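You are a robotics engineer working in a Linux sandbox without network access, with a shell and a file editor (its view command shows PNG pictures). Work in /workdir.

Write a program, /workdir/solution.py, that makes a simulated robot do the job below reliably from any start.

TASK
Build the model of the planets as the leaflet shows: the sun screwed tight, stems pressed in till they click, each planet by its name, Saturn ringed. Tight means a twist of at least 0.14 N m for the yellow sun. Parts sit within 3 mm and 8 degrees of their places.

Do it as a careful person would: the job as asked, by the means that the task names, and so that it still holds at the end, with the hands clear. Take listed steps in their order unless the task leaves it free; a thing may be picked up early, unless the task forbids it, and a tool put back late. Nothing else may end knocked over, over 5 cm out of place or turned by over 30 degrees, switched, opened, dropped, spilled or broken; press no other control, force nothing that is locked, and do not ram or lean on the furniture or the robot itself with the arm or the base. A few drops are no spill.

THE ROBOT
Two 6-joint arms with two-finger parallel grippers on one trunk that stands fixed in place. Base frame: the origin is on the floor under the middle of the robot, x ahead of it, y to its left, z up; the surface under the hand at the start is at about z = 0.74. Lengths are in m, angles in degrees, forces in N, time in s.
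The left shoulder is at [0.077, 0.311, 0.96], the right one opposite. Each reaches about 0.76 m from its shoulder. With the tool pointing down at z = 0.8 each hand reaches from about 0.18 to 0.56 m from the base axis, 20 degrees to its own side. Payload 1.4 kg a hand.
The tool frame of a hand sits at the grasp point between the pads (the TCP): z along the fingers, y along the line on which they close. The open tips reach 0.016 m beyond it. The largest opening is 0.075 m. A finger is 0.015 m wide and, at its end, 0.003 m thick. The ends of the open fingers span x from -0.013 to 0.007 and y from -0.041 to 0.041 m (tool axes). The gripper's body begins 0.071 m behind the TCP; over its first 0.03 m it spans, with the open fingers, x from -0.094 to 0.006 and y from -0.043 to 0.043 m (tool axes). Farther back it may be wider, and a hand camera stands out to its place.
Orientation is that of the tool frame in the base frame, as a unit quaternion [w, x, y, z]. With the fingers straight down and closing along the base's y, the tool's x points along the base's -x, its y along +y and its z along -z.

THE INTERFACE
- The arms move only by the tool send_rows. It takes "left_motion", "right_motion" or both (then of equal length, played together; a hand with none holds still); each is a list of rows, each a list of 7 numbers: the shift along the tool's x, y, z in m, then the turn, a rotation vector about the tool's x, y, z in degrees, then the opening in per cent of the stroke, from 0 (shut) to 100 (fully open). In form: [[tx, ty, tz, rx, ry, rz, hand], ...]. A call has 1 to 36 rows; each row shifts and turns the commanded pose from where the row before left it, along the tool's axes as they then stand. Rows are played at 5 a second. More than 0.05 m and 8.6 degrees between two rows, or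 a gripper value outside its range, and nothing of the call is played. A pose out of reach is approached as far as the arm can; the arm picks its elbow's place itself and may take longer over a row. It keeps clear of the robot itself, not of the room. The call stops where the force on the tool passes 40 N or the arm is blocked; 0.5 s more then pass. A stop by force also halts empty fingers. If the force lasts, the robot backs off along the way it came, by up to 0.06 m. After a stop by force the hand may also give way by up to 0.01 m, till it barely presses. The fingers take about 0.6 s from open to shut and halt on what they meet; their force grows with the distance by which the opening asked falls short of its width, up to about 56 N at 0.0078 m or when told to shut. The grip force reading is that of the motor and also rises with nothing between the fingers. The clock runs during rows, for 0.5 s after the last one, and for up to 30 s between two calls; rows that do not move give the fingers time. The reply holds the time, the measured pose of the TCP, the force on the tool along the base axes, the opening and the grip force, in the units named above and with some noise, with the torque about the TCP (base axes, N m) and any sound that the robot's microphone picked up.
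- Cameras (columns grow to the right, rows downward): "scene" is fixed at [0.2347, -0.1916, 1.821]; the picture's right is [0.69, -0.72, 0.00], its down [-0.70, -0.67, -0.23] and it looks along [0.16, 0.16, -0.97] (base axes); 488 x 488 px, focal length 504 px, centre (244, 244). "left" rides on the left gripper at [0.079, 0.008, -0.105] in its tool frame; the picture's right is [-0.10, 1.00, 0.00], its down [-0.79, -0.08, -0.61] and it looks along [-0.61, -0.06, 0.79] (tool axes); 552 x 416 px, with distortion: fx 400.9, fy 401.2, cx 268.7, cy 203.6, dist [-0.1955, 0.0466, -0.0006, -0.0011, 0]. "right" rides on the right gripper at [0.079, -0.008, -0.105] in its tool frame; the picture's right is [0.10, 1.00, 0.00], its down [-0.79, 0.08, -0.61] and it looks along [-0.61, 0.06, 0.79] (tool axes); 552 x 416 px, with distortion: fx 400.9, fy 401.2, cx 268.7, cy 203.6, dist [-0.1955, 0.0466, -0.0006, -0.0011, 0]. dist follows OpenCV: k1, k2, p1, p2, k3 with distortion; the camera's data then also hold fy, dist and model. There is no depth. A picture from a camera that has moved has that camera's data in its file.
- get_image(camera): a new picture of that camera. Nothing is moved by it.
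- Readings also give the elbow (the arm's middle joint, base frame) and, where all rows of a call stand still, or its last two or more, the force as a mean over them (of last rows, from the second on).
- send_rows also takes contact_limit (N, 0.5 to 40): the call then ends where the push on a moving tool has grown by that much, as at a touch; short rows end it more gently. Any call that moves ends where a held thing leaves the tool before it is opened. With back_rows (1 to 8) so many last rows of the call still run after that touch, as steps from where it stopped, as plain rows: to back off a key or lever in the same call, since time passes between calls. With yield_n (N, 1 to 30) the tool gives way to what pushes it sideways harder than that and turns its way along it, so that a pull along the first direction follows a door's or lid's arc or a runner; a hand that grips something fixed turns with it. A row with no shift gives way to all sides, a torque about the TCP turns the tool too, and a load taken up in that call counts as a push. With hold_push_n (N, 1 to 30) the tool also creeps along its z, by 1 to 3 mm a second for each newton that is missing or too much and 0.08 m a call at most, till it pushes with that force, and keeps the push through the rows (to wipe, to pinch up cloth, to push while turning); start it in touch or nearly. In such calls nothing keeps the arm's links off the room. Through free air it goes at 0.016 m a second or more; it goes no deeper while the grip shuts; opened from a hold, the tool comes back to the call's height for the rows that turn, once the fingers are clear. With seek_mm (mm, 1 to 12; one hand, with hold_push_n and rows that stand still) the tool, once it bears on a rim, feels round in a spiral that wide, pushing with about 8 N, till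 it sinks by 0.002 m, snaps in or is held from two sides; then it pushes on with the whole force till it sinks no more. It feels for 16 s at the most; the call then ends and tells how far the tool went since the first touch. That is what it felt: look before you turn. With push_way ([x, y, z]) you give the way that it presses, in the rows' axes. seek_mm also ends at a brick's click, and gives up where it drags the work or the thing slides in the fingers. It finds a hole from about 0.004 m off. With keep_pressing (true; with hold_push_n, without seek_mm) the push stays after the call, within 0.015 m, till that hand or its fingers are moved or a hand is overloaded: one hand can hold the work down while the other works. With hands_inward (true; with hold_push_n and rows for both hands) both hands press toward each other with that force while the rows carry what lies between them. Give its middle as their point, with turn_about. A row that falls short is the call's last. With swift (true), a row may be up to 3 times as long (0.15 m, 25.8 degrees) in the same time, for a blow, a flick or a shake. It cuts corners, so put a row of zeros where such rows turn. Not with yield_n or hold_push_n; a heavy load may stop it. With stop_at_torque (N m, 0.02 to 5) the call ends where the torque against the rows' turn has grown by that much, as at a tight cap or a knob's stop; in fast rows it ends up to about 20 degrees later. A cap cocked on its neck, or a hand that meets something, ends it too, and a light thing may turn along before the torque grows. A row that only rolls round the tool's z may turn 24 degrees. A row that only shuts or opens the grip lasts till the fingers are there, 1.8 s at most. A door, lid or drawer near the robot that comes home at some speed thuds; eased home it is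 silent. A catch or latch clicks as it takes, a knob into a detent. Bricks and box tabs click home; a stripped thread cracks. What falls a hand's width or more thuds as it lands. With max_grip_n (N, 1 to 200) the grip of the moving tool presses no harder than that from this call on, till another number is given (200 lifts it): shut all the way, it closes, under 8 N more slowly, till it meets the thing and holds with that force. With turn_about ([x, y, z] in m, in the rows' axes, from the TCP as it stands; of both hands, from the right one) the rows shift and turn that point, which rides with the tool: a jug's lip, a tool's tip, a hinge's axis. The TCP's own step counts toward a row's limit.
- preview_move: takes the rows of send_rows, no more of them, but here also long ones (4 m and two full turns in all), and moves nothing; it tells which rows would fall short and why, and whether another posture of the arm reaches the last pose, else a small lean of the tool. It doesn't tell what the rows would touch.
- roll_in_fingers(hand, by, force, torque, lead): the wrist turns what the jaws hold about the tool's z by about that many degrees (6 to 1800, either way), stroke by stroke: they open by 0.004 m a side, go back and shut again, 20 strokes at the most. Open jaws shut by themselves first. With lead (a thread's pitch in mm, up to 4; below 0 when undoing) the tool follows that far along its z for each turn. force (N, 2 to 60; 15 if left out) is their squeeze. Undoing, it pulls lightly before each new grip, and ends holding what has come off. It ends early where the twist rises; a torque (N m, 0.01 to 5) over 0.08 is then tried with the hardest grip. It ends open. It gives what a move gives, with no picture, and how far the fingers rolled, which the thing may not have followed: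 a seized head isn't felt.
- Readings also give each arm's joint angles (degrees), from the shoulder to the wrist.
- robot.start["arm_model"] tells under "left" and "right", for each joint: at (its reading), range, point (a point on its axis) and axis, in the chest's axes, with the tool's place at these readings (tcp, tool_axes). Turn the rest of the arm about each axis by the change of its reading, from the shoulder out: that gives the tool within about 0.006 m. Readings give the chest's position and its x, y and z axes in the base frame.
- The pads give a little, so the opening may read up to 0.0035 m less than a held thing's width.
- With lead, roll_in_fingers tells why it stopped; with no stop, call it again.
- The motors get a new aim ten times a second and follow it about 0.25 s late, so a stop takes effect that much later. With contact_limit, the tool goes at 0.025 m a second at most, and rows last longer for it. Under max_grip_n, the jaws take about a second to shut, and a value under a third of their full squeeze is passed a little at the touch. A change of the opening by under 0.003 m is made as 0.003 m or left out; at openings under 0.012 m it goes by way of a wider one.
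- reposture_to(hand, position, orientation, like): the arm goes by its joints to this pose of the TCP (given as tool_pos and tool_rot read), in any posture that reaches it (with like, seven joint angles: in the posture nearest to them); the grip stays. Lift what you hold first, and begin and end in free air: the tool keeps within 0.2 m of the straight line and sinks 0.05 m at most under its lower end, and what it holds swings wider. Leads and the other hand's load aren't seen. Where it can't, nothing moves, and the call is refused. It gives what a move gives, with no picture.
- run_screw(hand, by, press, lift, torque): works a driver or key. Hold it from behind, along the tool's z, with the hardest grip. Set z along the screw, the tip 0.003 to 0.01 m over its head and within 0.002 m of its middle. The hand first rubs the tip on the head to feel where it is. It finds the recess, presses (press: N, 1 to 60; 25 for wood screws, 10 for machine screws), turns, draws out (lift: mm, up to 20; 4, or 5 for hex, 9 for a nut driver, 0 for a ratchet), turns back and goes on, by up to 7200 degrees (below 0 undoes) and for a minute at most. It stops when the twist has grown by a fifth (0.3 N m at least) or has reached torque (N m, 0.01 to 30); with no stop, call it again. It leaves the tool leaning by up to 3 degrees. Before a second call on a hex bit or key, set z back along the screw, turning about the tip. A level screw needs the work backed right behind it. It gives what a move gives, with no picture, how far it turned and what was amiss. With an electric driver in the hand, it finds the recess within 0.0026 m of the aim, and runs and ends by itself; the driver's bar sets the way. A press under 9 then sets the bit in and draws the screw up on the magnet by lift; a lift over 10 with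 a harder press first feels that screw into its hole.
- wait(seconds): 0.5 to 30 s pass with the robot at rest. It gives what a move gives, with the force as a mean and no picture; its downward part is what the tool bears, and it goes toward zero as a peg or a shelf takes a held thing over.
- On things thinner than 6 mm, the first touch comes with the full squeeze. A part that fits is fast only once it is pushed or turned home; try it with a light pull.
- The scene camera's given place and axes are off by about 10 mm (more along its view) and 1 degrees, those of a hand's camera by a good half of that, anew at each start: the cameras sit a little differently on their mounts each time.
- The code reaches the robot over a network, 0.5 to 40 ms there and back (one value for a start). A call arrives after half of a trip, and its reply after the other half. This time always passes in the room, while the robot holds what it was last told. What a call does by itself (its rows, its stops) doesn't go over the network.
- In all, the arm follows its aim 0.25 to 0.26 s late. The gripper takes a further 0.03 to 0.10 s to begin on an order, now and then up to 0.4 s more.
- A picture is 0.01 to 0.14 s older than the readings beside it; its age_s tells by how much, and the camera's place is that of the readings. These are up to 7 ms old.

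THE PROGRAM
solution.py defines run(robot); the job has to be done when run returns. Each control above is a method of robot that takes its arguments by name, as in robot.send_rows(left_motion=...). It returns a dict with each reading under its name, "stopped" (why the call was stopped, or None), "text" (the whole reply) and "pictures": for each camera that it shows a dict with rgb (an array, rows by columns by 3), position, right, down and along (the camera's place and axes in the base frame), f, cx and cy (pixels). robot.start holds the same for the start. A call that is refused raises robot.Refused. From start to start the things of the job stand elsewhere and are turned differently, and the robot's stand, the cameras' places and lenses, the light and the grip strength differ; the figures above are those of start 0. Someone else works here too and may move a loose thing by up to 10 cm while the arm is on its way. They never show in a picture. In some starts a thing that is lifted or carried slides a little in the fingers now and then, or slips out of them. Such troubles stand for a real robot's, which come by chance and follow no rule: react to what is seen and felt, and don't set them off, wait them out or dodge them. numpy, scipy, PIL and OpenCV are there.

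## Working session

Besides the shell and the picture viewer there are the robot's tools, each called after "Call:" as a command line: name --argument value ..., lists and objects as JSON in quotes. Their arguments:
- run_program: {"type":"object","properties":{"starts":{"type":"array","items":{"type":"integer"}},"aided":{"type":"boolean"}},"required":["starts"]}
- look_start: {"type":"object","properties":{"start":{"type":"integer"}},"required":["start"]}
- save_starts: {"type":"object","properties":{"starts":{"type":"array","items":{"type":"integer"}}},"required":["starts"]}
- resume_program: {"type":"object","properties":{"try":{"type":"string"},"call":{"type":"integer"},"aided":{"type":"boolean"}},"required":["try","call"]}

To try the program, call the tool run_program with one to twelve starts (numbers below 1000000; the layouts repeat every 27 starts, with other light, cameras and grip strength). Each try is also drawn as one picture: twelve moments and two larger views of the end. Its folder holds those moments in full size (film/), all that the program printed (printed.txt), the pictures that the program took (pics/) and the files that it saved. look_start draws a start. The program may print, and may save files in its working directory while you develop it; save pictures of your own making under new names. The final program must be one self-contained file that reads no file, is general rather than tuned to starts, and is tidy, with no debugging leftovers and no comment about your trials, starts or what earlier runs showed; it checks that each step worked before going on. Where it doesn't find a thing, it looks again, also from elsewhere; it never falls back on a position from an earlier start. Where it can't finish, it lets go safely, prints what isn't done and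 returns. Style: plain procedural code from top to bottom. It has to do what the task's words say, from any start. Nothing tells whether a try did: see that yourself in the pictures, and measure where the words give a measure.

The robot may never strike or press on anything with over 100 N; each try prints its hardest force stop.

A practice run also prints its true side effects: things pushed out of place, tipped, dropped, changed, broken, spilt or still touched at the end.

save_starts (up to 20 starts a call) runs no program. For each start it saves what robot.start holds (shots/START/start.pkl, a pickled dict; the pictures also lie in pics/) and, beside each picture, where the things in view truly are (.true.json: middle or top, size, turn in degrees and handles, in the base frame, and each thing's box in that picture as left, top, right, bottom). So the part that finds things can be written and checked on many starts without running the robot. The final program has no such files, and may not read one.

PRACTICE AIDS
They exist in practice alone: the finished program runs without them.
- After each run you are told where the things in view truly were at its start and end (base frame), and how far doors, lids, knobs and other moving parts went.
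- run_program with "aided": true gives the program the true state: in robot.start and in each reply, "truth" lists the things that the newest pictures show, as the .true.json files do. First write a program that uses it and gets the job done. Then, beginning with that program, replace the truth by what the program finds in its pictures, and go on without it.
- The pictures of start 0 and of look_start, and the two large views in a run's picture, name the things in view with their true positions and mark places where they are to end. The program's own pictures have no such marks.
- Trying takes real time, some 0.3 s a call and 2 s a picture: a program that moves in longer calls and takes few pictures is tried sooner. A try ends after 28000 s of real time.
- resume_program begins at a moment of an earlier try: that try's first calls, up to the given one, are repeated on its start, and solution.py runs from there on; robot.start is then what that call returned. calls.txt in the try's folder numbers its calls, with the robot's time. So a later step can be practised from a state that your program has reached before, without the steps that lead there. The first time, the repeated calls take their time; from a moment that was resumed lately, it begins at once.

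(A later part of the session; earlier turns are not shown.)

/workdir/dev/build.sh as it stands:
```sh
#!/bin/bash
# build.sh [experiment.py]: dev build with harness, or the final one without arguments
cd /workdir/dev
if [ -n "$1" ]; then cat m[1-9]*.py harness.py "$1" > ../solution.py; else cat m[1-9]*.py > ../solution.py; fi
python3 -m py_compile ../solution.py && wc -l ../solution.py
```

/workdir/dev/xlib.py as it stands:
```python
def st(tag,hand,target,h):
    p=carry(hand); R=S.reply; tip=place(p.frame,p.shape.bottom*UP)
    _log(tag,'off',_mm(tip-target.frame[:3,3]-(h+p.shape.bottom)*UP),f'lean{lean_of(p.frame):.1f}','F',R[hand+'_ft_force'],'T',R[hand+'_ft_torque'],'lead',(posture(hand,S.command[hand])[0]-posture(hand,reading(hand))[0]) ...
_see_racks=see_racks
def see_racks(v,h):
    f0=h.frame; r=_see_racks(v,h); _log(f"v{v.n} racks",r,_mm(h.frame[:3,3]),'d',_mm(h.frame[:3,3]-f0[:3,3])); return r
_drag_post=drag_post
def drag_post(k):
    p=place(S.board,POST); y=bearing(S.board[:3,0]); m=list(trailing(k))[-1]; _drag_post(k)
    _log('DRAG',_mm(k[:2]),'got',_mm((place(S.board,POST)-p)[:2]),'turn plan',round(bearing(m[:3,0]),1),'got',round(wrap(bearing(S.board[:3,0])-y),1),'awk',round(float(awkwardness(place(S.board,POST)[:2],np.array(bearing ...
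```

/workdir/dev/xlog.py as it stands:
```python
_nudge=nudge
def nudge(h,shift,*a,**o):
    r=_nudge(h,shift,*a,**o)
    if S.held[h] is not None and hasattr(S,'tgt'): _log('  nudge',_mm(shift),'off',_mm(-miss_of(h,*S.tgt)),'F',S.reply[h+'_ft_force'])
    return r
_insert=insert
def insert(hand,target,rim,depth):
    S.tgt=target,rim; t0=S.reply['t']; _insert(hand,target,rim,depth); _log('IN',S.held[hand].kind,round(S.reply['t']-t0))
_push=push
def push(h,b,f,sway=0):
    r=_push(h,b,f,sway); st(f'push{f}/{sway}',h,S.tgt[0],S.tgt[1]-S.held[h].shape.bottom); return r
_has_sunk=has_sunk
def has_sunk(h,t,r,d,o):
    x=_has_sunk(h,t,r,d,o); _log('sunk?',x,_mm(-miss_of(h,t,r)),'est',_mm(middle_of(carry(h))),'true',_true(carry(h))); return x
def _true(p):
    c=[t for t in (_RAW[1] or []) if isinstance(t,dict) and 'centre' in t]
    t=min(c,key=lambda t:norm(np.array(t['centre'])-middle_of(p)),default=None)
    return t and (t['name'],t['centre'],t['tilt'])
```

```bash
cd /workdir/dev; cat m5_grip.py m6_drag.py
```

```text
# ------------------------------------------------------------ choosing a pose

PAD_MIDDLE = -0.003
STEEPEST = 54
HULL = np.vstack([BODY, CAMERA])


def room_maps(*without):
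    """The relief, widened by three margins."""
    heights = relief(without)
    return [cv2.dilate(heights, disc(margin)) for margin in (0.002, 0.008, 0.016)]


def height_over(heights, points):
    return (points[:, 2] - heights[cells_of(points)]).min()


def clearances(tool, gaps, maps):
    """How far the hand could sink from this pose, with narrow margins and with wide ones."""
    tips, hull = place(tool, np.vstack([finger for gap in gaps for finger in fingers(gap)])), place(tool, HULL)
    return [min(height_over(maps[wide], tips), height_over(maps[wide + 1], hull) - 0.003) for wide in (0, 1)]


def guarded(hand, tool, force, point):
    """Whether the robot, which keeps its commands clear of its trunk, would cut this push short."""
    hull = place(pushing(hand, read_pose(hand, tool), -force * UP, point), HULL)
    return np.any((hull[:, 0] < 0.16) & (hull[:, 2] < SLAB_TOP))


def best_pose(hand, tools, gaps, maps, target, liked_tilt=14, force=0):
    """The cost and the pose of the best of these tool poses that is in reach, touches nothing
    and can press on the target with this force."""
    options = []
    for tool in tools:
        room = min(joint_room(hand, tool), joint_room(hand, shifted(tool, 0.03 * UP)))
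        if room < -8:
            continue
        narrow, wide = clearances(tool, gaps, maps)
        sight = np.linspace(place(tool, [0.079, 0, -0.105]), target, 40)[:-6]
        if narrow > 0:
            roll = wrap(heading_of(tool) - radial(hand, tool[:3, 3]))
            options.append((0.15 * abs(roll) + 12 * (wide < 0) + 12 * (height_over(maps[1], sight) < 0)
                            + 40 * (force and target[0] < 0.36 and guarded(hand, tool, force, target))
                            + 0.4 * abs(tilt_of(tool) - liked_tilt) + 0.5 * max(25 - room, 0), tool))
    for cost, tool in sorted(options, key=lambda option: option[0]):
        if reachable(hand, tool, 4) and reachable(hand, shifted(tool, 0.03 * UP), 2):
            return cost, tool
    return np.inf, None


def close_views(hand, point, headings):
    """Views of a point along each of these headings that is in reach, from as near as there is room."""
    maps = room_maps()
    for heading in headings:
        for distance in (0.16, 0.2, 0.25):
            tools = [viewpoint(point, heading, tilt, distance) for tilt in range(0, 41, 10)]
            tools = [tool for tool in tools if clearances(tool, [STROKE], maps)[1] > 0.008]
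            tool = best_pose(hand, tools, [STROKE], maps, point, liked_tilt=0)[1]
            if tool is not None:
                travel(hand, tool)
                yield look(hand)
                break


def all_round(hand, point, tilt, held):
    return [tool_pose(point, radial(hand, point) + roll, tilt, held) for roll in range(-110, 111, 10)]


def grip_of(part, tilt):
    """The height on the part at which the fingers take it, and that point in the tool frame."""
    if part.kind in STEM_BODY:
        return STEM_BODY[part.kind] - 0.009, np.array([PAD_MIDDLE, 0, 0.009])
    sink = 0.009 if part.kind == 'ring' else min(-part.shape.bottom - 0.0015, 0.013)
    beyond_middle = (sink - 0.008 * np.sin(np.radians(abs(tilt)))) / np.cos(np.radians(tilt))
    return 0.0, np.array([PAD_MIDDLE, 0, 0.016 - np.clip(beyond_middle, 0.003, 0.010)])


def gaps_for(part):
    """The fingers' gap when they hold this part, and when they pass it."""
    return 2 * part.shape.radius, min(2 * part.shape.radius + 0.014, STROKE)


def seating_force(part):
    return 26 if part.kind in STEM_BODY else 10


def plan_transfer(part, seat, without=()):
    """The hand and the pose with which to take a standing part so that it can be set on `seat`.
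    If the part leans, the fingers are to straighten it."""
    take_maps, set_maps = room_maps(part), room_maps(part, *without)
    if part.state == 'loose':
        too_low = -height_over(ground(), place(part.frame, part.shape.skin))
        part.frame = shifted(part.frame, np.clip(too_low, 0, 0.005) * UP)
    for hand in sorted(HANDS, key=lambda hand: norm((part.frame[:3, 3] - shoulder(hand))[:2])):
        plans = []
        for tilt in range(0, 46, 5):
            height, held = grip_of(part, tilt)
            here, there = place(part.frame, height * UP), seat + height * UP
            tools = [tool for tool in all_round(hand, here, tilt, held)
                     if abs(part.frame[:3, 2] @ level(heading_of(tool))) < 0.12]
            cost, tool = best_pose(hand, tools, gaps_for(part), take_maps, here)
            if tool is not None:
                cost += best_pose(hand, all_round(hand, there, tilt, held), gaps_for(part), set_maps, seat,
                                  force=seating_force(part))[0]
                plans.append((cost, tool))
        cost, tool = min(plans, key=lambda plan: plan[0], default=(np.inf, None))
        if cost < np.inf:
            return hand, tool
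    raise Failed(f'no hand can bring the {part.kind} part to its place')


# --------------------------------------------------------- taking and holding

def carry(hand):
    """Move the held part's pose along with the tool."""
    part, tool = S.held[hand], tool_now(hand)
    way = tool @ inverse(part.carrier)
    turn = np.kron(np.eye(2), way[:3, :3])
    part.frame, part.doubt, part.carrier = way @ part.frame, turn @ part.doubt @ turn.T, tool
    return part


def play_in_fingers(hand, turn, shift):
    """The covariance of a slip: turns about the tool's axes through the pads, and shifts along them."""
    tool = tool_now(hand)
    axes = np.kron(np.eye(2), tool[:3, :3])
    axes[3:, :3] = np.cross(tool[:3, :3].T, S.held[hand].frame[:3, 3] - place(tool, [PAD_MIDDLE, 0, 0.009])).T
    return axes @ spread_of(turn, shift) @ axes.T


def check_hold(hand):
    part = carry(hand)
    if gap_now(hand) < 2 * part.shape.radius - 0.009:
        raise Failed(f'the {part.kind} part slipped out of the fingers')
    return part


def watch(hand):
    """A new view, from which the held part's pose in the fingers is brought up to date."""
    view, part = look(hand), check_hold(hand)
    slip = play_in_fingers(hand, (0.01, 0.1, 0.01), (0.001, 0.0003, 0.001)) + spread_of(0, (0, 0, 0.004))
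    fit, slid = [refit(view, part, part.doubt + play) for play in (play_in_fingers(hand, 0.001, 0.0001), slip)]
    if fit is None or slid is not None and slid.quality > fit.quality + 0.12:
        fit = slid
    if fit is not None:
        part.frame, part.doubt = fit.frame, fit.doubt
    return view


def relax(hand):
    """Take back the push that the command has built up."""
    follow(hand, [reading(hand)], 0.01, rest=1)


def locate(view, part):
    """Bring the pose of a part or a hole up to date from this view, by way of what it stands on."""
    if part.kind == 'rack hole':
        return see_racks(view, part)
    seen = part.state == 'placed' and see_board(view)
    if seen:
        pin(part, part.spot)
    return track(view, part) or seen


def come_to(hand, part, tool, opening, heights):
    """Bring the open fingers down to `tool`, which is kept in its place on the part as
    views on the way show it. Returns the pose that they came to."""
    planned, offset, seen = middle_of(part), tool[:3, 3] - middle_of(part), gleams(part)
    S.opening[hand] = opening
    travel(hand, raised(hand, tool, tool[2, 3] + heights[0]))
    for height in heights[1:] + (0,):
        seen += locate(look(hand), part)
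        if not (seen or height and part.in_sight < 0.4) or norm(middle_of(part) - planned) > 0.014:
            raise Failed(f'the {part.kind} part is not where it was')
        tool = pose(tool[:3, :3], middle_of(part) + offset)
        if not move(hand, shifted(tool, height * UP), 0.008):
            raise Failed(f'the hand was stopped on its way to the {part.kind} part')
        settle(hand, shifted(tool, height * UP), 0.001 if height == 0 else 0.002, 3)
    return tool


def take(hand, part, tool, gaps, force):
    """Come down on the part and shut the fingers on it. As their motion shakes the arm,
    it is put right once more when they are nearly there."""
    tool = come_to(hand, part, shifted(tool, -0.0015 * UP), gaps[1], (0.05, 0.02))
    grip(hand, gaps[0] + 0.005)
    settle(hand, tool, 0.0007, 4)
    if tool_now(hand)[2, 3] > tool[2, 3] + 0.006:
        raise Failed(f'the fingers did not get down to the {part.kind} part')
    grip(hand, 0, force)
    send(hand, [np.zeros(6)] * 2)
    if abs(gap_now(hand) + 0.001 - gaps[0]) > 0.004:
        raise Failed(f'the {part.kind} part was missed')
    part.state, part.carrier, part.tilt, S.held[hand] = 'held', tool_now(hand), tilt_of(tool), part
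    across = part.carrier[:3, 1]
    if part.kind in STEM_BODY and gaps[0] < 0.013:
        part.frame = turned(part.frame, (across @ part.frame[:3, 2]) * np.cross(across, part.frame[:3, 2]), middle_of(part))
    part.frame = shifted(part.frame, across * (across @ (part.carrier[:3, 3] - middle_of(part))))
    part.doubt = part.doubt + play_in_fingers(hand, 0.01, (0.0003, 0.0005, 0.0003))
    rise(hand, 0.04)


def let_go(hand):
    """Open the fingers just clear of the part."""
    part = carry(hand)
    part.state, part.seen_from, S.held[hand] = 'loose', None, None
    part.doubt = part.doubt + spread_of(0.02, 0.001)
    grip(hand, gap_now(hand) + 0.015)
    return part


def rise(hand, height):
    """Go straight up, as far as the reach allows."""
    tool = tool_now(hand)
    while height > 0.01 and not reachable(hand, shifted(tool, height * UP), 0.5):
        height -= 0.005
    return move(hand, shifted(tool, height * UP), 0.008)


# -------------------------------------------------------------------- fitting

# Places round a seat at which a part is tried: millimetres, and degrees from the camera's line of sight.
TRIES = [(0, 0), (0, 0), (1.5, 0), (1.5, 180), (1.5, 90), (1.5, 270), (3, 0), (3, 180),
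         (2.7, 45), (2.7, 135), (2.7, 225), (2.7, 315), (4.5, 0), (4.5, 180)]


def tool_over(hand, point, heading=None):
    """The tool pose that holds its part at this point, as upright as the camera's room allows."""
    part, tool = carry(hand), tool_now(hand)
    tool = axis_pose(point, UP) @ inverse(axis_pose(part.frame[:3, 3], part.frame[:3, 2])) @ tool
    tool = turned(tool, np.radians(max(tilt_of(tool) - STEEPEST, 0)) * tool[:3, 1], point)
    if heading is not None:
        tool = turned(tool, np.radians(heading - heading_of(tool)) * UP, point)
    return tool


def bring(hand, target, seat_height):
    """Carry the held part high over its seat on `target`, see that this is still there, and come nearer."""
    for _ in range(3):
        part, seat = check_hold(hand), target.frame[:3, 3] + seat_height * UP
        tools = [tool_over(hand, seat, radial(hand, seat) + roll) for roll in range(-110, 111, 10)]
        tool = best_pose(hand, tools, gaps_for(part), room_maps(target), seat + part.shape.bottom * UP,
                         force=seating_force(part))[1]
        if tool is None:
            break
        height = max(TRAVEL_HEIGHT, relief().max() + tool[2, 3] - seat[2] - part.shape.bottom + 0.03)
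        if target.state == 'placed':
            lookout = viewpoint(target.frame[:3, 3], heading_of(tool), 0, 0.3)
            travel(hand, raised(hand, lookout, height), height)
            if not see_board(watch(hand)):
                find_board(hand)
            pin(target, target.spot)
        if norm(target.frame[:3, 3] + seat_height * UP - seat) < 0.008:
            return travel(hand, shifted(tool, 0.045 * UP), height)
    raise Failed(f'the {S.held[hand].kind} part cannot be brought to its place')


def foot_of(part):
    return place(part.frame, part.shape.bottom * UP)


def miss_of(hand, target, height):
    """The way from the held part's foot to the point at this height over the target."""
    return target.frame[:3, 3] + height * UP - foot_of(carry(hand))


def at_ease(hand):
    """The command under which the tool stays where it is and presses on nothing."""
    return shifted(S.ease, reading(hand)[:3, 3])


def sight(hand, target):
    """Measure the held part and its target in a new view; False if it doesn't show the target."""
    return locate(watch(hand), target)


def hover(hand, target, rim):
    """Bring the held part down, upright, till its foot is close over the rim of its seat."""
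    seen = 0
    for height in (0.025, 0.011):
        seen += sight(hand, target)
        if not seen and height < 0.02:
            raise Failed(f'the place for the {S.held[hand].kind} part is not in sight')
        tool = tool_over(hand, target.frame[:3, 3] + (rim + height - S.held[hand].shape.bottom) * UP)
        follow(hand, [read_pose(hand, tool) @ inverse(reading(hand)) @ S.command[hand]], 0.005, rest=1)


def steer(hand, target, rim, offset=0):
    """Lower the foot to the rim in short steps, each of which centres it better, and note
    by how much the command leads the tool in free air."""
    leads, close = [], 0
    for step in range(24):
        if step % 3 == 0:
            sight(hand, target)
        miss = miss_of(hand, target, rim) + offset
        close += miss[2] > -0.0025
        if not close or not leads:
            leads.append(S.command[hand][:3, 3] - reading(hand)[:3, 3])
        if miss[2] > -0.0003 or close > 5:
            break
        wide = norm(miss[:2]) > 0.0007 - 0.3 * miss[2]
        nudge(hand, np.r_[np.clip(0.6 * miss[:2], -0.003, 0.003), 0 if wide else -0.002])
    S.ease = pose(S.command[hand][:3, :3], np.mean(leads, 0))


def push(hand, base, force, sway=0.0):
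    """From the command `base`, press the held part down with this force, and with
    a sideways force `sway` that goes once round."""
    foot = base[:3, 3] + foot_of(carry(hand)) - tool_now(hand)[:3, 3]
    steps = np.arange(15 if sway else 1)
    sideways = np.interp(steps, [0, 2, 12, 14], [0, sway, sway, 0])[:, None] * level(36 * steps)
    return follow(hand, [pushing(hand, base, side - force * UP, foot) for side in sideways],
                  0.014 if sway else 0.006, rest=1)


def poke(hand, target, rim, depth):
    """Press the foot on the rim, and sway it ever harder till it gives way; then follow it down.
    A long stem would turn in the fingers, and the tray would slide, under the hardest sway."""
    base, start = at_ease(hand), miss_of(hand, target, rim)
    gentle = S.held[hand].kind == 'long' or target.kind == 'rack hole'
    for sway in (0, 1, 1.8) if gentle else (0, 1.2, 2.1, 3):
        push(hand, base, 5 if sway else 4, sway)
        miss = miss_of(hand, target, rim)
        if miss[2] > min(depth, 0.004) or norm((miss - start)[:2]) > 0.004:
            break
    for force, sway in ((4, 0), (6, 0), (6, 1)):
        if 0.003 < miss_of(hand, target, rim)[2] < depth + 0.001:
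            push(hand, at_ease(hand), force, sway)


def has_sunk(hand, target, rim, depth, offset):
    """Whether a new view shows the foot this deep in its seat. It may have drawn the light tray along."""
    if target.kind == 'rack hole':
        way = miss_of(hand, target, rim) * [1, 1, 0]
        target.doubt[3:, 3:] += np.outer(way, way)
    sight(hand, target)
    miss = miss_of(hand, target, rim)
    return miss[2] > depth and norm((miss + offset / 2)[:2]) < max(0.6 * depth, 0.002) + norm(offset) / 2


def insert(hand, target, rim, depth):
    """Bring the held part's foot to this depth under the rim of its seat, trying round the seat if need be."""
    S.heard = ''
    for distance, angle in TRIES:
        if S.held[hand].kind in STEM_BODY and lean_of(carry(hand).frame) > 9:
            bring(hand, target, 0)
        hover(hand, target, rim)
        offset = 0.001 * distance * level(heading_of(tool_now(hand)) + angle)
        steer(hand, target, rim, offset)
        base = at_ease(hand)
        if norm((miss_of(hand, target, rim) + offset)[:2]) < 0.002:
            poke(hand, target, rim, depth)
            if has_sunk(hand, target, rim, depth, offset):
                return
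        follow(hand, [at_ease(hand), shifted(base, 0.011 * UP)], 0.005, rest=1)
    raise Failed(f'the {S.held[hand].kind} part did not go into its place')


def ease_off(hand):
    follow(hand, [at_ease(hand)], 0.006, rest=1)


def seat_part(hand, target, rim, depth, pushes):
    """Press the held part on into its seat, with one of these pushes after the other, till it is this deep."""
    for force, sway in pushes:
        push(hand, at_ease(hand), force, sway)
        sight(hand, target)
        if miss_of(hand, target, rim)[2] > depth:
            break
    deep = miss_of(hand, target, rim)[2] > depth - 0.001
    ease_off(hand)
    if not deep:
        raise Failed(f'the {S.held[hand].kind} part did not go all the way into its place')


def press_home(hand):
    """Press the held part down, harder and harder, till it clicks; False if it doesn't."""
    for force in (4, 5):
        push(hand, at_ease(hand), force)
    base, foot = at_ease(hand), foot_of(carry(hand))
    for force in range(8, 33, 3):
        if clicked() or not push(hand, base, force) or norm((foot_of(carry(hand)) - foot)[:2]) > 0.006:
            break
    follow(hand, [base], 0.006, rest=1)
    return clicked()


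def clicked():
    return 'snap' in S.heard or 'click' in S.heard


# ------------------------------------------------- drawing the board into reach

TRAIL = 0.31


def board_points(posts, yaws, points):
    """Where these points of the board lie for each place of its post and each yaw."""
    along, across = level(yaws)[..., None, :2], level(yaws + 90)[..., None, :2]
    return posts[..., None, :] + (points[:, :1] - POST[0]) * along + points[:, 1:2] * across


def awkwardness(posts, yaws):
    """How badly the holes and the post lie for the two hands."""
    spots = board_points(posts, yaws, np.array(list(HOLES.values()) + [POST[:2]]))
    left, right = [norm(spots - shoulder(hand)[:2]) for hand in HANDS]
    excess = np.concatenate([left[..., :-1] - 0.51, right[..., :-1] - 0.52, 2 * (right[..., :-1] - 0.59),
                             3 * (left[..., -1:] - 0.53), 3 * (np.minimum(left, right)[..., -1:] - 0.455),
                             2 * (0.285 - spots[..., :-1, 0]), 2 * (0.24 - spots[..., -1:, 0]),
                             0.24 - left, 0.24 - right], -1)
    return 100 * norm(np.maximum(excess, 0))


def trailing_turn(strokes, yaws):
    """By how many degrees the board turns when its post is moved by this much."""
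    return -np.degrees((strokes[..., :2] * level(yaws + 90)[..., :2]).sum(-1) / TRAIL)


def plan_drag(price):
    """The first stroke of the best way for the post, behind which the board trails;
    None where no way is worth this price a stroke."""
    heights = ground()
    for part in S.parts:
        if part.state != 'placed':
            heights[cells_of(place(part.frame, part.shape.skin))] = CLUTTER_TOP
    free = np.float32(ndimage.distance_transform_edt(heights < TABLE + 0.002) * CELL)
    sides = np.linspace(-1, 1, 19)
    edge = BOARD_HALF * np.vstack([np.c_[sides, side + 0 * sides] for side in (-1, 1)]
                                  + [np.c_[side + 0 * sides, sides][2:-2:2] for side in (-1, 1)])
    strokes = np.vstack([length * level(np.arange(0, 360, 22.5)) for length in (0.045, 0.09)])
    posts, yaws = place(S.board, POST)[None, :2], np.array([bearing(S.board[:3, 0])])
    start_room = free[cells_of(board_points(posts, yaws, edge))].min()
    best, plan = awkwardness(posts, yaws)[0] - 1, None
    costs, firsts, visited = np.zeros(1), np.arange(len(strokes))[None], [-1]
    for _ in range(8):
        steps = np.tile(strokes[:, :2] / 3, (len(posts), 1))
        posts, yaws, costs = [np.repeat(column, len(strokes), 0) for column in (posts, yaws, costs + price)]
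        for _ in range(3):
            posts, yaws = posts + steps, yaws + trailing_turn(steps, yaws)
            room = free[cells_of(board_points(posts, yaws, edge))].min(1)
            costs += 60 * np.maximum(min(start_room + 0.005, 0.02) - room, 0) + 20 * (room < min(start_room, 0.006))
        costs += 20 * (posts[:, 0] < 0.235) + 20 * (norm(np.abs(posts) - shoulder('left')[:2]) > 0.6)
        totals, firsts = costs + awkwardness(posts, yaws), firsts.ravel()
        if totals.min() < best:
            best, plan = totals.min(), strokes[firsts[totals.argmin()]]
        order = np.argsort(costs)
        cells, index = np.unique((np.round(np.c_[posts / 0.025, yaws / 7]) @ [1e6, 1e3, 1])[order], return_index=True)
        kept = order[index][~np.isin(cells, visited) & (costs[order[index]] + price < best)]
        kept, visited = kept[np.argsort(totals[kept])[:1200]], np.r_[visited, cells]
        if not len(kept):
            break
        posts, yaws, costs, firsts = posts[kept], yaws[kept], costs[kept], np.repeat(firsts[kept], len(strokes))
    return plan


def trailing(stroke):
    """The motions of the board, one after the other, while its post is moved by this stroke."""
    post, yaw, turn = place(S.board, POST), bearing(S.board[:3, 0]), 0
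    count = 1 + int(norm(stroke) / 0.008)
    for step in range(1, count + 1):
        turn += trailing_turn(stroke / count, yaw + turn)
        yield shifted(turned(np.eye(4), np.radians(turn) * UP, post), stroke * step / count)


def drag_post(stroke):
    """Take the post, or the sun that is screwed to it, and move it by this stroke."""
    post, motions = S.placed['post'], list(trailing(stroke))
    handle, height, ahead, gaps = ((S.placed['sun'], 0, 0.004, (0.054, 0.072)) if 'sun' in S.placed
                                   else (post, 0.019, 0.011, (0.014, 0.04)))
    point, held, maps = place(handle.frame, height * UP), [PAD_MIDDLE, 0, ahead], room_maps(post, handle)
    plans = []
    for hand in HANDS:
        for tilt in range(0, 56, 5):
            tools = [tool for tool in all_round(hand, point, tilt, held)[6:-6]
                     if joint_room(hand, shifted(motions[-1] @ tool, 0.2 * stroke)) > 5
                     and clearances(motions[-1] @ tool, gaps[:1], maps)[0] > 0]
            cost, tool = best_pose(hand, tools, gaps, maps, point)
            plans.append((cost + 8 * (hand != S.hand), hand, tool))
    _, hand, tool = min(plans, key=lambda plan: plan[0])
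    if tool is None:
        raise Failed('the board lies out of reach')
    use(hand)
    come_to(hand, handle, tool, gaps[1], (0.04, 0.015))
    grip(hand, 0)
    start = tool_now(hand)
    free = follow_on(hand, [read_pose(hand, motion @ start) for motion in [np.eye(4)] + motions])
    for _ in range(2):
        lag = (motions[-1] @ start - tool_now(hand))[:3, 3]
        free = free and nudge(hand, np.clip(lag, -0.02, 0.02), 0.008)
    relax(hand)
    set_board(flattened(tool_now(hand) @ inverse(start) @ S.board), None)
    grip(hand, gaps[1])
    rise(hand, 0.04)
    S.opening[hand] = STROKE
    chart(find_board(hand))


def bring_board_near():
    """Draw the board to where the hands reach its holes well. The sun, if it served as
    the handle, is then to be tightened again."""
    for count in range(15):
        stroke = None if 'loose sun' in S.placed else plan_drag(0.7 + 0.3 * max(count - 7, 0) + 6 * ('sun' in S.placed))
        if stroke is None:
            break
        drag_post(stroke)
    if count and 'sun' in S.placed:
        S.placed['loose sun'] = S.placed.pop('sun')
```

```bash
cd /workdir/dev; cat m6_lying.py m7_build.py m8_begin.py
```

```text
# --------------------------------------------------------------- a lying stem

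SLANTS = (-36, -32)
SLANT_GRIP = 0.021


def tip_hold(tilt):
    """The point of the tool that holds the axis of a lying stem, with the fingertips just off the floor."""
    return np.array([PAD_MIDDLE + 0.00012 * tilt, 0, 0.0108 + 0.00007 * abs(tilt)])


def slant_pick(hand, point, heading, maps):
    """The pose that takes a lying stem at this point of its axis, leaning toward its foot; or None."""
    tools = [tool_pose(point, heading, tilt, tip_hold(tilt)) for tilt in SLANTS]
    return next((tool for tool in tools if best_pose(hand, [tool], (0.012, 0.026), maps, point)[0] < np.inf), None)


def clear_spots(hand, near, maps):
    """Other places on the bare table; first those where a stem that lies across the arm's way
    can be taken from both ends with room to spare."""
    free = ndimage.distance_transform_edt(maps[0] < TABLE + 0.002) * CELL
    spots = [shoulder(hand) * [1, 1, 0] + reach * level(angle) + (TABLE + 0.006) * UP
             for reach in np.arange(0.22, 0.43, 0.02) for angle in range(-70, 71, 5)]
    spots = [spot for spot in spots if free[cells_of(spot)] > 0.04 and norm((spot - near)[:2]) > 0.03]
    spots.sort(key=lambda spot: 0.1 * norm(spot - near) - min(free[cells_of(spot)], 0.08))
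    for spare, spot in product((0.02, 0.008, 0), spots):
        if all(slant_pick(hand, spot + spare * level(heading + aside), heading, maps) is not None
               for heading, aside in product(radial(hand, spot) + np.array([-90, 90]), (-35, 35))):
            yield spot
    yield from spots


def put_down(hand, rolls):
    """Set what the hand holds gently on a clear place of the table, leaning as it was taken."""
    part, now, maps = carry(hand), tool_now(hand), room_maps()
    middle = middle_of(part)
    leaning = turned(now, np.radians(tilt_of(now) - part.tilt) * now[:3, 1], middle)
    lowest = place(leaning, np.vstack([place(inverse(now) @ part.frame, part.shape.skin), FINGER]))[:, 2].min()
    for spot, roll in ((spot, roll) for spot in clear_spots(hand, middle, maps) for roll in rolls):
        tool = turned(leaning, np.radians(radial(hand, spot) + roll - heading_of(leaning)) * UP, middle)
        tool = shifted(tool, np.r_[(spot - middle)[:2], TABLE + 0.0005 - lowest])
        if reachable(hand, tool, 4) and clearances(tool, gaps_for(part), maps)[0] > -0.002:
            travel(hand, shifted(tool, 0.015 * UP))
            move(hand, tool, 0.004)
            settle(hand, tool, 0.0015, 3)
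            let_go(hand)
            return rise(hand, 0.03)
    raise Failed('there is no clear place on the table')


def lying_grips(hand, stem):
    """The poses and widths with which to take a stem where it lies, the best first: across its body,
    across a pin, with the fingertips over a rim, or end to end. Beside a rim the hand keeps
    to one side, and at worst the slanted back of a finger may brush it."""
    middle, maps, plans = middle_of(stem), room_maps(stem), []
    half, length = STEM_BODY[stem.kind] / 2, stem.shape.top - stem.shape.bottom
    ways = [(300 * abs(shift), 0, 0.012, shift, 0) for shift in (0, -0.006, 0.006, -0.012, 0.012)]
    ways += [(10, 0, 0.0055, half + 0.011, 0), (16, 0, 0.0055, -half - 0.016, 0)]
    ways += [(14, 0, 0.012, 0, 0.006)] * int(floor_at(middle) == TRAY_FLOOR)
    ways += [(30, 90, length, shift, 0) for shift in (0, 0.003) if length < STROKE - 0.01]
    for penalty, turn, width, shift, lift in ways:
        options = []
        for extra, aside, brush in ((0, 0, 0), (4, 0.003, 0), (4, -0.003, 0), (12, 0.003, 0.008), (12, -0.003, 0.008)):
            tools = [tool_pose(middle + shift * level(heading) + aside * level(heading + 90) + lift * UP,
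                               heading, tilt, tip_hold(tilt))
                     for heading in bearing(stem.frame[:3, 2]) + turn + np.array([0, 180])
                     for tilt in range(-10, 31, 10) if abs(tilt * shift) < 0.13]
            cost, tool = best_pose(hand, tools, [width + 0.01 - brush, width - brush], maps, middle, liked_tilt=0)
            options.append((cost + penalty + extra, tool, width))
        plans.append(min(options, key=lambda option: option[0]))
    return [plan[1:] for plan in sorted(plans, key=lambda plan: plan[0]) if plan[0] < np.inf]


def lay_out(hand, stem):
    """Move a lying stem to a clear place, across the arm's way."""
    grips = lying_grips(hand, stem)
    if not grips:
        raise Failed('the loose stem cannot be taken where it lies')
    tool, width = grips[S.setbacks % min(len(grips), 3)]
    take(hand, stem, tool, (width, width + 0.01), 20)
    across = np.copysign(90, wrap(heading_of(tool) - radial(hand, tool[:3, 3])))
    put_down(hand, [0] if width > 0.012 else [across, -across])
    forget(stem)
    return search(stem.kind)


def likelihood(views, stem):
    """Fit a lying stem to these views, and tell how well they show it, above all its pins."""
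    for view in views:
        track(view, stem)
    fits = [refit(view, stem, spread_of(0.02, 0.001)) for view in views]
    return sum(fit.quality * fit.pin_quality for fit in fits if fit)


def examine(hand, stem):
    """Measure a lying stem from its sides. True if its pins, of which the foot is the longer, can be told apart."""
    middle, axis = middle_of(stem), stem.frame[:3, 2]
    guesses = [new_part(stem.kind, axis_pose(middle - STEM_BODY[stem.kind] / 2 * way, way), 0.05, 0.003)
               for way in (axis, -axis)]
    S.opening[hand] = STROKE
    views = list(close_views(hand, middle, bearing(axis) + np.array([60, 90, 120, -120, -90, -60])))
    forget(stem)
    corner = new_part('rack hole', rack_hole(stem.kind, 0), 0.01, 0.003)
    for view in views:
        see_racks(view, corner)
    worths = [likelihood(views, guess) for guess in guesses]
    if max(worths) == 0:
        raise Failed('the loose stem is not where it was')
    vars(stem).update(vars(guesses[np.argmax(worths)]))
    if abs(lean_of(stem.frame) - 90) < 5:
        stem.frame = shifted(stem.frame, (floor_at(middle_of(stem)) + 0.006 - middle_of(stem)[2]) * UP)
    S.parts.append(stem)
    return min(worths) < 0.75 * max(worths)


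def take_slanted(hand, stem, tool):
    """Take a stem from the table with the fingertips on it, which tells how the stem lies in the fingers."""
    take(hand, stem, shifted(tool, -0.0005 * UP), gaps_for(stem), 200)
    held, up = inverse(stem.carrier) @ stem.frame, stem.carrier[2, :3]
    lift = (FINGER @ up).min() + stem.shape.radius + 0.0005 - held[:3, 3] @ up
    stem.frame = stem.carrier @ axis_pose(held[:3, 3] + lift * up, unit(np.cross(up, [0, -1, 0])))
    stem.doubt = spread_of(0.01, (0.0015, 0.0015, 0.0005))


def take_lying(hand, stem):
    """Take a lying stem with the fingers leaning far toward its foot."""
    for _ in range(3):
        if examine(hand, stem) and floor_at(middle_of(stem)) == TABLE and lean_of(stem.frame) < 93:
            point = place(stem.frame, SLANT_GRIP * UP)
            tool = slant_pick(hand, point, bearing(stem.frame[:3, 2]), room_maps(stem))
            if tool is not None:
                return take_slanted(hand, stem, tool)
        stem = lay_out(hand, stem)
    raise Failed('the loose stem could not be taken')


def empty_rack_hole(hand, kind, tilt, height):
    """The empty hole of this kind's rack that has the most room for a hand that leans so at this height."""
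    maps, plans = room_maps(), []
    for index in range(len(RACK_HOLES) if S.tray is not None else 0):
        point = rack_hole(kind, index)[:3, 3]
        if all(part.state == 'held' or norm((middle_of(part) - point)[:2]) > 0.015 for part in S.parts):
            tools = all_round(hand, point + height * UP, tilt, tip_hold(SLANTS[0]))
            plans.append((best_pose(hand, tools, (0.012, 0.026), maps, point)[0] + 3 * index, index))
    cost, index = min(plans, default=(np.inf, None))
    if cost == np.inf:
        raise Failed('there is no free hole in the racks')
    return new_part('rack hole', rack_hole(kind, index), 0.01, 0.003)


def straighten(hand):
    """Turn the held stem upright about its foot: one that is let go aslant in a hole jumps out."""
    for _ in range(4):
        frame, command = carry(hand).frame, S.command[hand]
        if lean_of(frame) > 1:
            pivot = (command + frame - tool_now(hand))[:3, 3]
            follow(hand, [turned(command, np.cross(frame[:3, 2], UP), pivot)], 0.005, rest=1)


def put_in_rack(hand, hole):
    bring(hand, hole, 0)
    hole.doubt, hole.seen_from = spread_of(0.01, (0.005, 0.005, 0.003)), None
    insert(hand, hole, 0, 0.006)
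    seat_part(hand, hole, 0, 0.009, [(5, 0), (5, 1.5), (7, 2), (9, 2)])
    straighten(hand)
    stem = let_go(hand)
    rise(hand, 0.035)
    stem.frame, stem.doubt, stem.state = axis_pose(hole.frame[:3, 3], UP), spread_of(0.03, 0.002), 'racked'


def stand_up(stem):
    """Stand a lying stem in its rack, from where it can be taken like the others."""
    hand = 'left'
    use(hand)
    hole = empty_rack_hole(hand, stem.kind, STEEPEST, SLANT_GRIP)
    views = close_views(hand, hole.frame[:3, 3], radial(hand, hole.frame[:3, 3]) + np.array([0, -45, 45]))
    if not any(hole_is_empty(view, hole) for view in views):
        raise Failed('the rack is not where it was')
    take_lying(hand, stem)
    put_in_rack(hand, hole)


# ------------------------------------------------------------------- building

def next_part(kind):
    """A part of this kind that is yet to be built in."""
    parts = [part for state in ('racked', 'loose') for part in S.parts if (part.kind, part.state) == (kind, state)]
    S.wanted = parts[0] if parts else search(kind)
    return S.wanted


def fetch(kind, target, seat_height):
    """Take a part of this kind and carry it to a place over its seat on `target`; returns the hand."""
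    part = next_part(kind)
    if kind in STEM_BODY and part.state == 'loose':
        stand_up(part)
        part = next_part(kind)
    hand, tool = plan_transfer(part, target.frame[:3, 3] + seat_height * UP, [target])
    use(hand)
    take(hand, part, tool, gaps_for(part), 20 if kind == 'ring' else 200)
    watch(hand)
    bring(hand, target, seat_height)
    return hand


def shows(view, part):
    """Whether this view shows the part in its place on the board."""
    doubt = 0.0015 if see_board(view) else 0.0035
    probe = new_part(part.kind, part.frame, 0.03, doubt, 'placed')
    return track(view, probe) and norm((probe.frame - part.frame)[:3, 3]) < 2 * doubt and lean_of(probe.frame) < 7


def confirm(hand, name, views=()):
    """Check in these views, or else in new ones, that this part is in its place; forget it if it isn't."""
    part = S.placed[name]
    close = close_views(hand, middle_of(part), radial(hand, middle_of(part)) + np.array([0, 50, -50, 95, -95]))
    wide = views_of(hand, (middle_of(part) + S.board[:3, 3]) / 2, [(0, 10, 0.28), (60, 10, 0.28), (-60, 10, 0.28)])
    if not any(shows(view, part) for view in chain(views, close, wide)):
        forget(S.placed.pop(name))
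        raise Failed(f'{name} is not in its place')


def leave(hand, name, spot):
    """Let go of the held part at this spot of the board, lift the hand and check that the part stays."""
    S.placed[name] = pin(let_go(hand), spot)
    rise(hand, 0.035)
    confirm(hand, name, [look(hand)])


def set_stem(name, kind):
    target = pin(new_part('hole', np.eye(4)), hole(name))
    hand = fetch(kind, target, 0)
    insert(hand, target, 0, 0.0065)
    if not press_home(hand):
        raise Failed(f'the stem for {name} did not click')
    leave(hand, name + ' stem', hole(name))


def set_planet(name):
    stem = S.placed[name + ' stem']
    seat = STEM_BODY[stem.kind] - SHAPES[name].bottom
    hand = fetch(name, stem, seat)
    insert(hand, stem, stem.shape.top, 0.0055)
    seat_part(hand, stem, stem.shape.top, 0.0065, [(8, 0), (8, 2), (12, 0), (16, 0)])
    leave(hand, name, stem.spot + seat * UP)


def set_ring():
    saturn = S.placed['Saturn']
    hand = fetch('ring', saturn, 0.002)
    hover(hand, saturn, 0.008)
    steer(hand, saturn, 0.006)
    seat_part(hand, saturn, 0, -0.0015, [(2.5, 0), (3, 1.5), (4, 2)])
    leave(hand, 'ring', saturn.spot + 0.002 * UP)


def set_sun():
    post = S.placed['post']
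    hand = fetch('sun', post, SUN_LOOSE)
    insert(hand, post, post.shape.top, 0.003)
    seat_part(hand, post, post.shape.top, 0.0035, [(5, 0), (5, 2)])
    leave(hand, 'loose sun', POST + SUN_LOOSE * UP)


# ----------------------------------------------------------- screwing the sun

def round_sun(hand, sun, roll):
    """The pose of the upright hand round the sun."""
    centre = sun.frame[:3, 3]
    return tool_pose(centre, radial(hand, centre) + roll, 0, (PAD_MIDDLE, 0, 0.004))


def widest_roll(hand, sun):
    """How far to either side this hand can roll round the sun."""
    return max((roll for roll in range(45, 106, 15)
                if all(reachable(hand, round_sun(hand, sun, side), 7) for side in (-roll, roll))), default=30)


def roll_round(hand, sun, first, last, rest=0):
    """Roll the hand about the sun's axis; returns the torque against a clockwise turn."""
    rolls = np.linspace(first, last, 2 + int(abs(last - first) / 6.5))
    if not follow_on(hand, [read_pose(hand, round_sun(hand, sun, roll)) for roll in rolls], rest):
        raise Failed('the hand was stopped at the sun')
    return S.reply[hand + '_ft_torque'][2]


def measure_sun(hand, sun):
    """Bring the sun's height on its post up to date from a new view."""
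    view = look(hand)
    probe = new_part('sun', sun.frame, 0.01, 0.003, 'placed')
    before = sun.frame[:3, 3]
    if see_board(view) and track(view, probe):
        height = place(inverse(S.board), probe.frame[:3, 3])[2]
        pin(sun, POST + np.clip(height, SUN_TIGHT, SUN_LOOSE) * UP)
    if norm(sun.frame[:3, 3] - before) > 0.008:
        raise Failed('the sun is not where it was')


def take_sun(hand, sun, first, last, force):
    """Roll the open hand back from `first` to `last` and shut it on the sun, pressing a little."""
    roll_round(hand, sun, first, last, 1)
    measure_sun(hand, sun)
    settle(hand, round_sun(hand, sun, last), 0.001, 3)
    grip(hand, 0, force)
    if abs(gap_now(hand) - 2 * sun.shape.radius) > 0.005:
        raise Failed('the sun was missed')
    nudge(hand, -0.002 * UP)


def release_sun(hand):
    relax(hand)
    grip(hand, 0.072)


def turn_sun(hand, sun, first, last, step, limit):
    """Turn the held sun step by step till the torque passes the limit. Returns the last roll and the torques."""
    roll, torques = first, []
    while abs(last - roll) > 0.5 and max(torques, default=0) < limit:
        start, roll = roll, roll + np.clip(last - roll, -step, step)
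        torques.append(roll_round(hand, sun, start, roll, 2 * (step < 5)))
    release_sun(hand)
    return roll, torques


def screw_sun():
    """Run the sun down in a grip that slips at its seat, then tighten it to twice the torque asked."""
    fresh = 'loose sun' not in S.placed
    if fresh:
        set_sun()
    sun = S.placed['loose sun']
    hand = max(HANDS, key=lambda hand: min(joint_room(hand, round_sun(hand, sun, roll)) for roll in (-60, 0, 60)))
    wide = widest_roll(hand, sun)
    use(hand)
    if not fresh:
        confirm(hand, 'loose sun')
    come_to(hand, sun, round_sun(hand, sun, wide), 0.072, (0.05, 0.02))
    pin(sun, sun.spot)
    roll, running = wide, [0.07] * 3
    for _ in range(2400 // wide):
        take_sun(hand, sun, roll, wide, 8)
        free = np.median(running)
        roll, torques = turn_sun(hand, sun, wide, -wide, 30, free + 0.12)
        running += torques
        if torques[-1] < free + 0.12:
            continue
        start = max(roll, 55 - wide)
        take_sun(hand, sun, roll, start, 25)
        if sun.spot[2] > SUN_TIGHT + 0.003:
            roll = turn_sun(hand, sun, start, wide, 2 * wide, np.inf)[0]
            continue
        roll, torques = turn_sun(hand, sun, start, start - 45, 1.2, free + 0.28)
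        if torques[-1] >= free + 0.28:
            rise(hand, 0.05)
            S.placed['sun'] = pin(S.placed.pop('loose sun'), POST + SUN_TIGHT * UP)
            return
    raise Failed('the sun did not come tight')


# -------------------------------------------------------------------- the job

def begin(robot):
    S.robot, S.reply, S.heard = robot, robot.start, ''
    S.command = {hand: reading(hand) for hand in HANDS}
    S.opening = {hand: STROKE for hand in HANDS}
    S.held = {hand: None for hand in HANDS}
    S.errors = {hand: np.zeros(len(ERROR_SPREAD)) for hand in HANDS}
    S.mount, S.cast = {}, {}
    for hand in HANDS:
        picture = robot.start['pictures'][hand]
        u, _, v = np.linalg.svd(np.array([picture['right'], picture['down'], picture['along']]).T)
        S.mount[hand] = inverse(reading(hand)) @ pose(u @ v, picture['position'])
    S.views, S.sightings, S.fingertips, S.epoch = [], [], {}, 0
    S.board, S.board_seen_from, S.tray = flat_pose(0.46, 0.07, 0), None, None
    S.placed = {'post': pin(new_part('post', np.eye(4)), POST)}
    S.parts, S.last_seen, S.wanted, S.setbacks, S.hand = [], {}, None, 0, 'left'


def survey_with(hand):
    """Views of the board and of this hand's half of the table. The first time, they calibrate the hand."""
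    use(hand)
    S.opening[hand] = STROKE
    if hand in S.fingertips:
        S.views.append(find_board(hand))
    else:
        calibrate(hand)
    views = list(survey(hand))
    S.views += views
    if hand not in S.fingertips:
        S.fingertips[hand] = views[0], fingertip_pixels([view for view in S.views if view.hand == hand])
        fit_errors()
    return views


def take_stock():
    """Find the board and the parts that are not built in, and map the table."""
    for part in [part for part in S.parts if part.state != 'placed']:
        forget(part)
    S.bare, S.low, S.seen = np.zeros((3, *GRID.shape[:2]), bool)
    right, left = survey_with('right'), survey_with('left')
    S.parts = [pin(S.placed['post'], POST)] + [part for part in S.parts if part.kind != 'post']
    close, kinds = find_tray(left), ['sun', 'ring', *ROWS, *HOLES]
    for kind in kinds:
        for _ in range(still_needed(kind)):
            if kind in HOLES:
                adopt(right, kind)
            elif kind in ROWS or not adopt(close, kind):
                adopt(close + left, kind)
    for view in S.views + close:
        chart(view)
    S.views.clear()
    for kind in kinds:
        with suppress(Failed):
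            for _ in range(still_needed(kind)):
                search(kind)


def set_aside(hand):
    """Put what the hand holds where it can be taken again: a stem in its rack, else on the table."""
    part = S.held[hand]
    if part.kind in STEM_BODY and lean_of(part.frame) < 20 and part.tilt > SLANTS[-1] / 2:
        try:
            tool = tool_now(hand)
            return put_in_rack(hand, empty_rack_hole(hand, part.kind, tilt_of(tool), (tool - part.frame)[2, 3]))
        except Failed:
            rise(hand, 0.04)
    put_down(hand, [0, 90, -90])


def free_hands():
    """Lift the hands clear, and empty them."""
    for hand in HANDS:
        relax(hand)
        if S.held[hand] is not None and gap_now(hand) < 0.003:
            let_go(hand)
        if S.held[hand] is None:
            grip(hand, max(S.opening[hand], gap_now(hand) + 0.012))
        rise(hand, 0.04 * (tool_now(hand)[2, 3] < 0.88))
        if S.held[hand] is not None:
            set_aside(hand)


def persist(step, *arguments):
    """Do a step. After a setback look anew, in turn for its part and at everything, and try again."""
    for attempt in range(8):
        try:
            if attempt:
                free_hands()
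                if S.wanted is not None and S.wanted.state == 'loose':
                    forget(S.wanted)
                if attempt % 2 == 0 and step is not take_stock:
                    take_stock()
                    bring_board_near()
            step(*arguments)
            return True
        except (Failed, S.robot.Refused, ValueError) as setback:
            S.setbacks += 1
            print('Setback:', setback)
    return False


def steps():
    """The leaflet's steps in their order: what each one places, on what, and how."""
    yield 'sun', 'post', screw_sun
    for kind, names in ROWS.items():
        for name in names:
            yield name + ' stem', 'post', set_stem, name, kind
    for name in ROWS['long']:
        yield name, name + ' stem', set_planet, name
    yield 'ring', 'Saturn', set_ring
    for name in ROWS['short']:
        yield name, name + ' stem', set_planet, name


def inspect():
    """Look the model over once more; parts that are not in their places are forgotten."""
    hand = 'right'
    use(hand)
    S.opening[hand] = STROKE
    views = list(views_of(hand, S.board[:3, 3], [(0, 15, 0.3), (45, 15, 0.28), (-45, 15, 0.28)]))
    for name in ('ring', *HOLES):
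        if name in S.placed:
            confirm(hand, name, views)


def undone():
    return [name for name, *_ in steps() if name not in S.placed]


def leave_table():
    free_hands()
    for hand in HANDS:
        park(hand)


def run(robot):
    begin(robot)
    if persist(take_stock):
        persist(bring_board_near)
        for _ in range(2):
            for name, base, *step in steps():
                if name not in S.placed and base in S.placed and not persist(*step):
                    persist(free_hands)
            persist(inspect)
            if not undone():
                break
    if not persist(leave_table):
        print('The hands could not be cleared.')
    print('Not done: ' + ', '.join(undone()) if undone() else 'The model is built.')
```

```bash
cd /workdir/dev; cat harness.py xfull.py | head -150; cat xlib.py xlog.py xfull.py > /tmp/x.py; ./build.sh /tmp/x.py; df -h /workdir | tail -1; free -m
```

```text
import pickle as _pk, time as _tm
np.set_printoptions(precision=4, suppress=True, linewidth=200)
_look = look
_N = [0]
def look(hand):
    import sys
    v = _look(hand); _N[0] += 1; v.n = _N[0]
    f = sys._getframe(1); who = []
    while f and len(who) < 3 and f.f_code.co_name != 'run': who.append(f.f_code.co_name); f = f.f_back
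    v.who = '<'.join(who)
    d = {k: x for k, x in vars(v).items() if k not in ('rgb', 'bright', 'blue', 'root', 'grain', 'tints')}
    d['rgb8'] = _RAW[0]; d['board'] = S.board; d['t'] = S.reply['t']; d['truth'] = _RAW[1]; d['call'] = _CALLS[0]
    d['extra'] = {k: getattr(S, k) for k in ('parts', 'held', 'placed', 'tray', 'cast', 'errors', 'mount') if hasattr(S, k)}
    _pk.dump(d, open(f'v{v.n:03d}.pkl', 'wb'))
    return v
class _Abort(Exception): pass
_CAP = [2800, 8]; _RAW = [None, None]; _CALLS = [0]
class _Rob:
    def __init__(s, r): s.r = r; s.start = r.start; s.Refused = r.Refused
    def __getattr__(s, k):
        f = getattr(s.r, k)
        def g(**a):
            if S.reply['t'] > _CAP[0] or S.setbacks > _CAP[1]: raise _Abort()
            o = f(**a); _CALLS[0] += 1
            if k == 'get_image': _RAW[0] = o['pictures'][a['camera']]['rgb']
            _RAW[1] = o.get('truth', _RAW[1])
            return o
        return g
def checkpoint(name):
    d = {k: x for k, x in vars(S).items() if k not in ('robot',)}
    d['views'] = []; d['sightings'] = []; d['fingertips'] = {}; d['reply'] = {k: x for k, x in S.reply.items() if k != 'pictures'}; d['heard'] = ''
    _pk.dump((d, _CALLS[0], _N[0]), open(f'ck_{name}.pkl', 'wb')); print('checkpoint', name, 'call', _CALLS[0], 't', S.reply['t'], file=_LF)
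def restore(robot, path):
    d, c, n = _pk.load(open(path, 'rb')); vars(S).update(d); S.robot = robot; _CALLS[0] = c; _N[0] = n

def _mm(v): return str((np.asarray(v) * 1e3).round(1)).replace('  ', ' ')
_LF = open('log.txt', 'w', buffering=1)
def _log(*a): print(f"[{S.reply['t']:.0f} c{_CALLS[0]}]", *a, file=_LF)
_track = track
def track(view, part):
    import sys
    f0 = part.frame; r = _track(view, part)
    if sys._getframe(1).f_code.co_name not in ('spot', 'racked_stem', 'hole_is_empty', '<listcomp>'):
        d = view.tool[:3, :3].T @ (part.frame[:3, 3] - f0[:3, 3])
        _log(f"v{view.n} {part.kind}/{part.state} {'ok' if r else 'FAIL'} q{part.quality:.2f} s{part.in_sight:.2f} at{_mm(part.frame[:3, 3])} d{_mm(d)} lean{lean_of(part.frame):.1f} intool{_mm(place(inverse(view.tool), part.frame[:3, 3]))}")
    return r
_send = send
def send(hand, rows, **o):
    r = _send(hand, rows, **o)
    if not r or set(o) - {'contact_limit'} or 'ound' in S.reply['text'][-300:]:
        R = S.reply; t = R['text']
        _log(hand[0], {k: v for k, v in o.items() if k != 'push_way'}, 'stop:', R['stopped'], 'F', R[hand + '_ft_force'], 'gap', R[hand + '_finger_gap'], 'tool', _mm(tool_now(hand)[:3, 3]), f"tilt{tilt_of(tool_now(hand)):.1f}", 'cmd-read', _mm(S.command[hand][:3, 3] - reading(hand)[:3, 3]), [k + ':' + str(v) for k, v in R.items() if k not in ('text', 'pictures', 't', 'stopped', 'truth') and not k.startswith(('left', 'right', 'chest'))])
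    return r
_travel = travel
def travel(hand, tool, *a):
    import sys
    _travel(hand, tool, *a)
    if sys._getframe(1).f_code.co_name not in ('views_of', 'park'): _log('travel', hand[0], _mm(tool[:3, 3]), f"head{heading_of(tool):.0f} tilt{tilt_of(tool):.0f} room{joint_room(hand, reading(hand)):.0f}")
def inventory():
    _log('board', _mm(S.board[:3, 3]), round(bearing(S.board[:3, 0]), 1), 'parts', ' '.join(f"{p.kind}{(middle_of(p) * 1e3).round().astype(int)}" for p in S.parts))
_watch = watch
def watch(hand):
    p = carry(hand); f0 = p.frame; Q = []
    global refit
    _r = refit
    def refit(v, q, d):
        f = _r(v, q, d); Q.append(f"{q.quality:.2f}{'' if f else '!'}"); return f
    try: v = _watch(hand)
    finally: refit = _r
    _log(f"v{v.n} {p.kind}/held q{'/'.join(Q)} s{p.in_sight:.2f} d{_mm(v.tool[:3, :3].T @ (p.frame[:3, 3] - f0[:3, 3]))} lean{lean_of(p.frame):.1f} intool{_mm(place(inverse(v.tool), p.frame[:3, 3]))} gap{gap_now(hand)}")
    return v
_persist=persist
def persist(step,*a):
    def traced(*a):
        try: return step(*a)
        except ValueError:
            import traceback; _log('FAILED valueerror',traceback.format_exc()); raise
    t0=S.reply['t']; r=_persist(step if step is take_stock else traced,*a); n=step.__name__+''.join('_'+x for x in a[:1])
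    _log('DONE' if r else 'GAVE UP',n,round(S.reply['t']-t0),'s, wall',round(_tm.time()-_T0)); checkpoint(n); return r
_T0=_tm.time()
_take_stock=take_stock
def take_stock():
    _take_stock(); inventory()
_turn_sun=turn_sun
def turn_sun(hand,sun,*a):
    r=_turn_sun(hand,sun,*a); _log('turn',a[:3],round(r[0]),np.round(r[1],2),'h',round(sun.spot[2]*1e3,1),'yaw',round(bearing(S.board[:3,0]),1)); return r
_seat_part=seat_part
def seat_part(h,t,r,d,p):
    S.tgt=t,r
    try: _seat_part(h,t,r,d,p)
    finally: _log('SEAT',S.held[h].kind,_mm(-miss_of(h,t,r)),_true(carry(h)))
_shows=shows
def shows(v,p):
    r=_shows(v,p); _log('shows',p.kind,v.n,r); return r
_Failed=Failed
class Failed(_Failed):
    def __init__(s,m):
        import traceback
        super().__init__(m); _log('FAILED',m,'<'.join(f.name for f in traceback.extract_stack()[-2:-7:-1]))
_run0=run
def _run(r):
    try: _run0(r)
    except _Abort: print('ABORT')
def run(robot): _run(_Rob(robot))
def go_on(robot,path,fix=None):
    global begin,persist
    def begin(r):
        restore(r,path); S.fingertips={h:None for h in HANDS}
        if fix: fix()
    p=persist
    def persist(step,*a):
        if step.__name__ not in ('take_stock','bring_board_near'): return p(step,*a)
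        return True
    _run(_Rob(robot))
_take=take
def take(hand,part,tool,gaps,force):
    _take(hand,part,tool,gaps,force); _log('TOOK',part.kind,hand,f'tilt{tilt_of(tool):.0f} room{joint_room(hand,tool):.0f}')
2531 ../solution.py
/dev/vda        252G   16G   66G  20% /
               total        used        free      shared  buff/cache   available
Mem:            3984         380        3138          13         721        3604
Swap:              0           0           0
```

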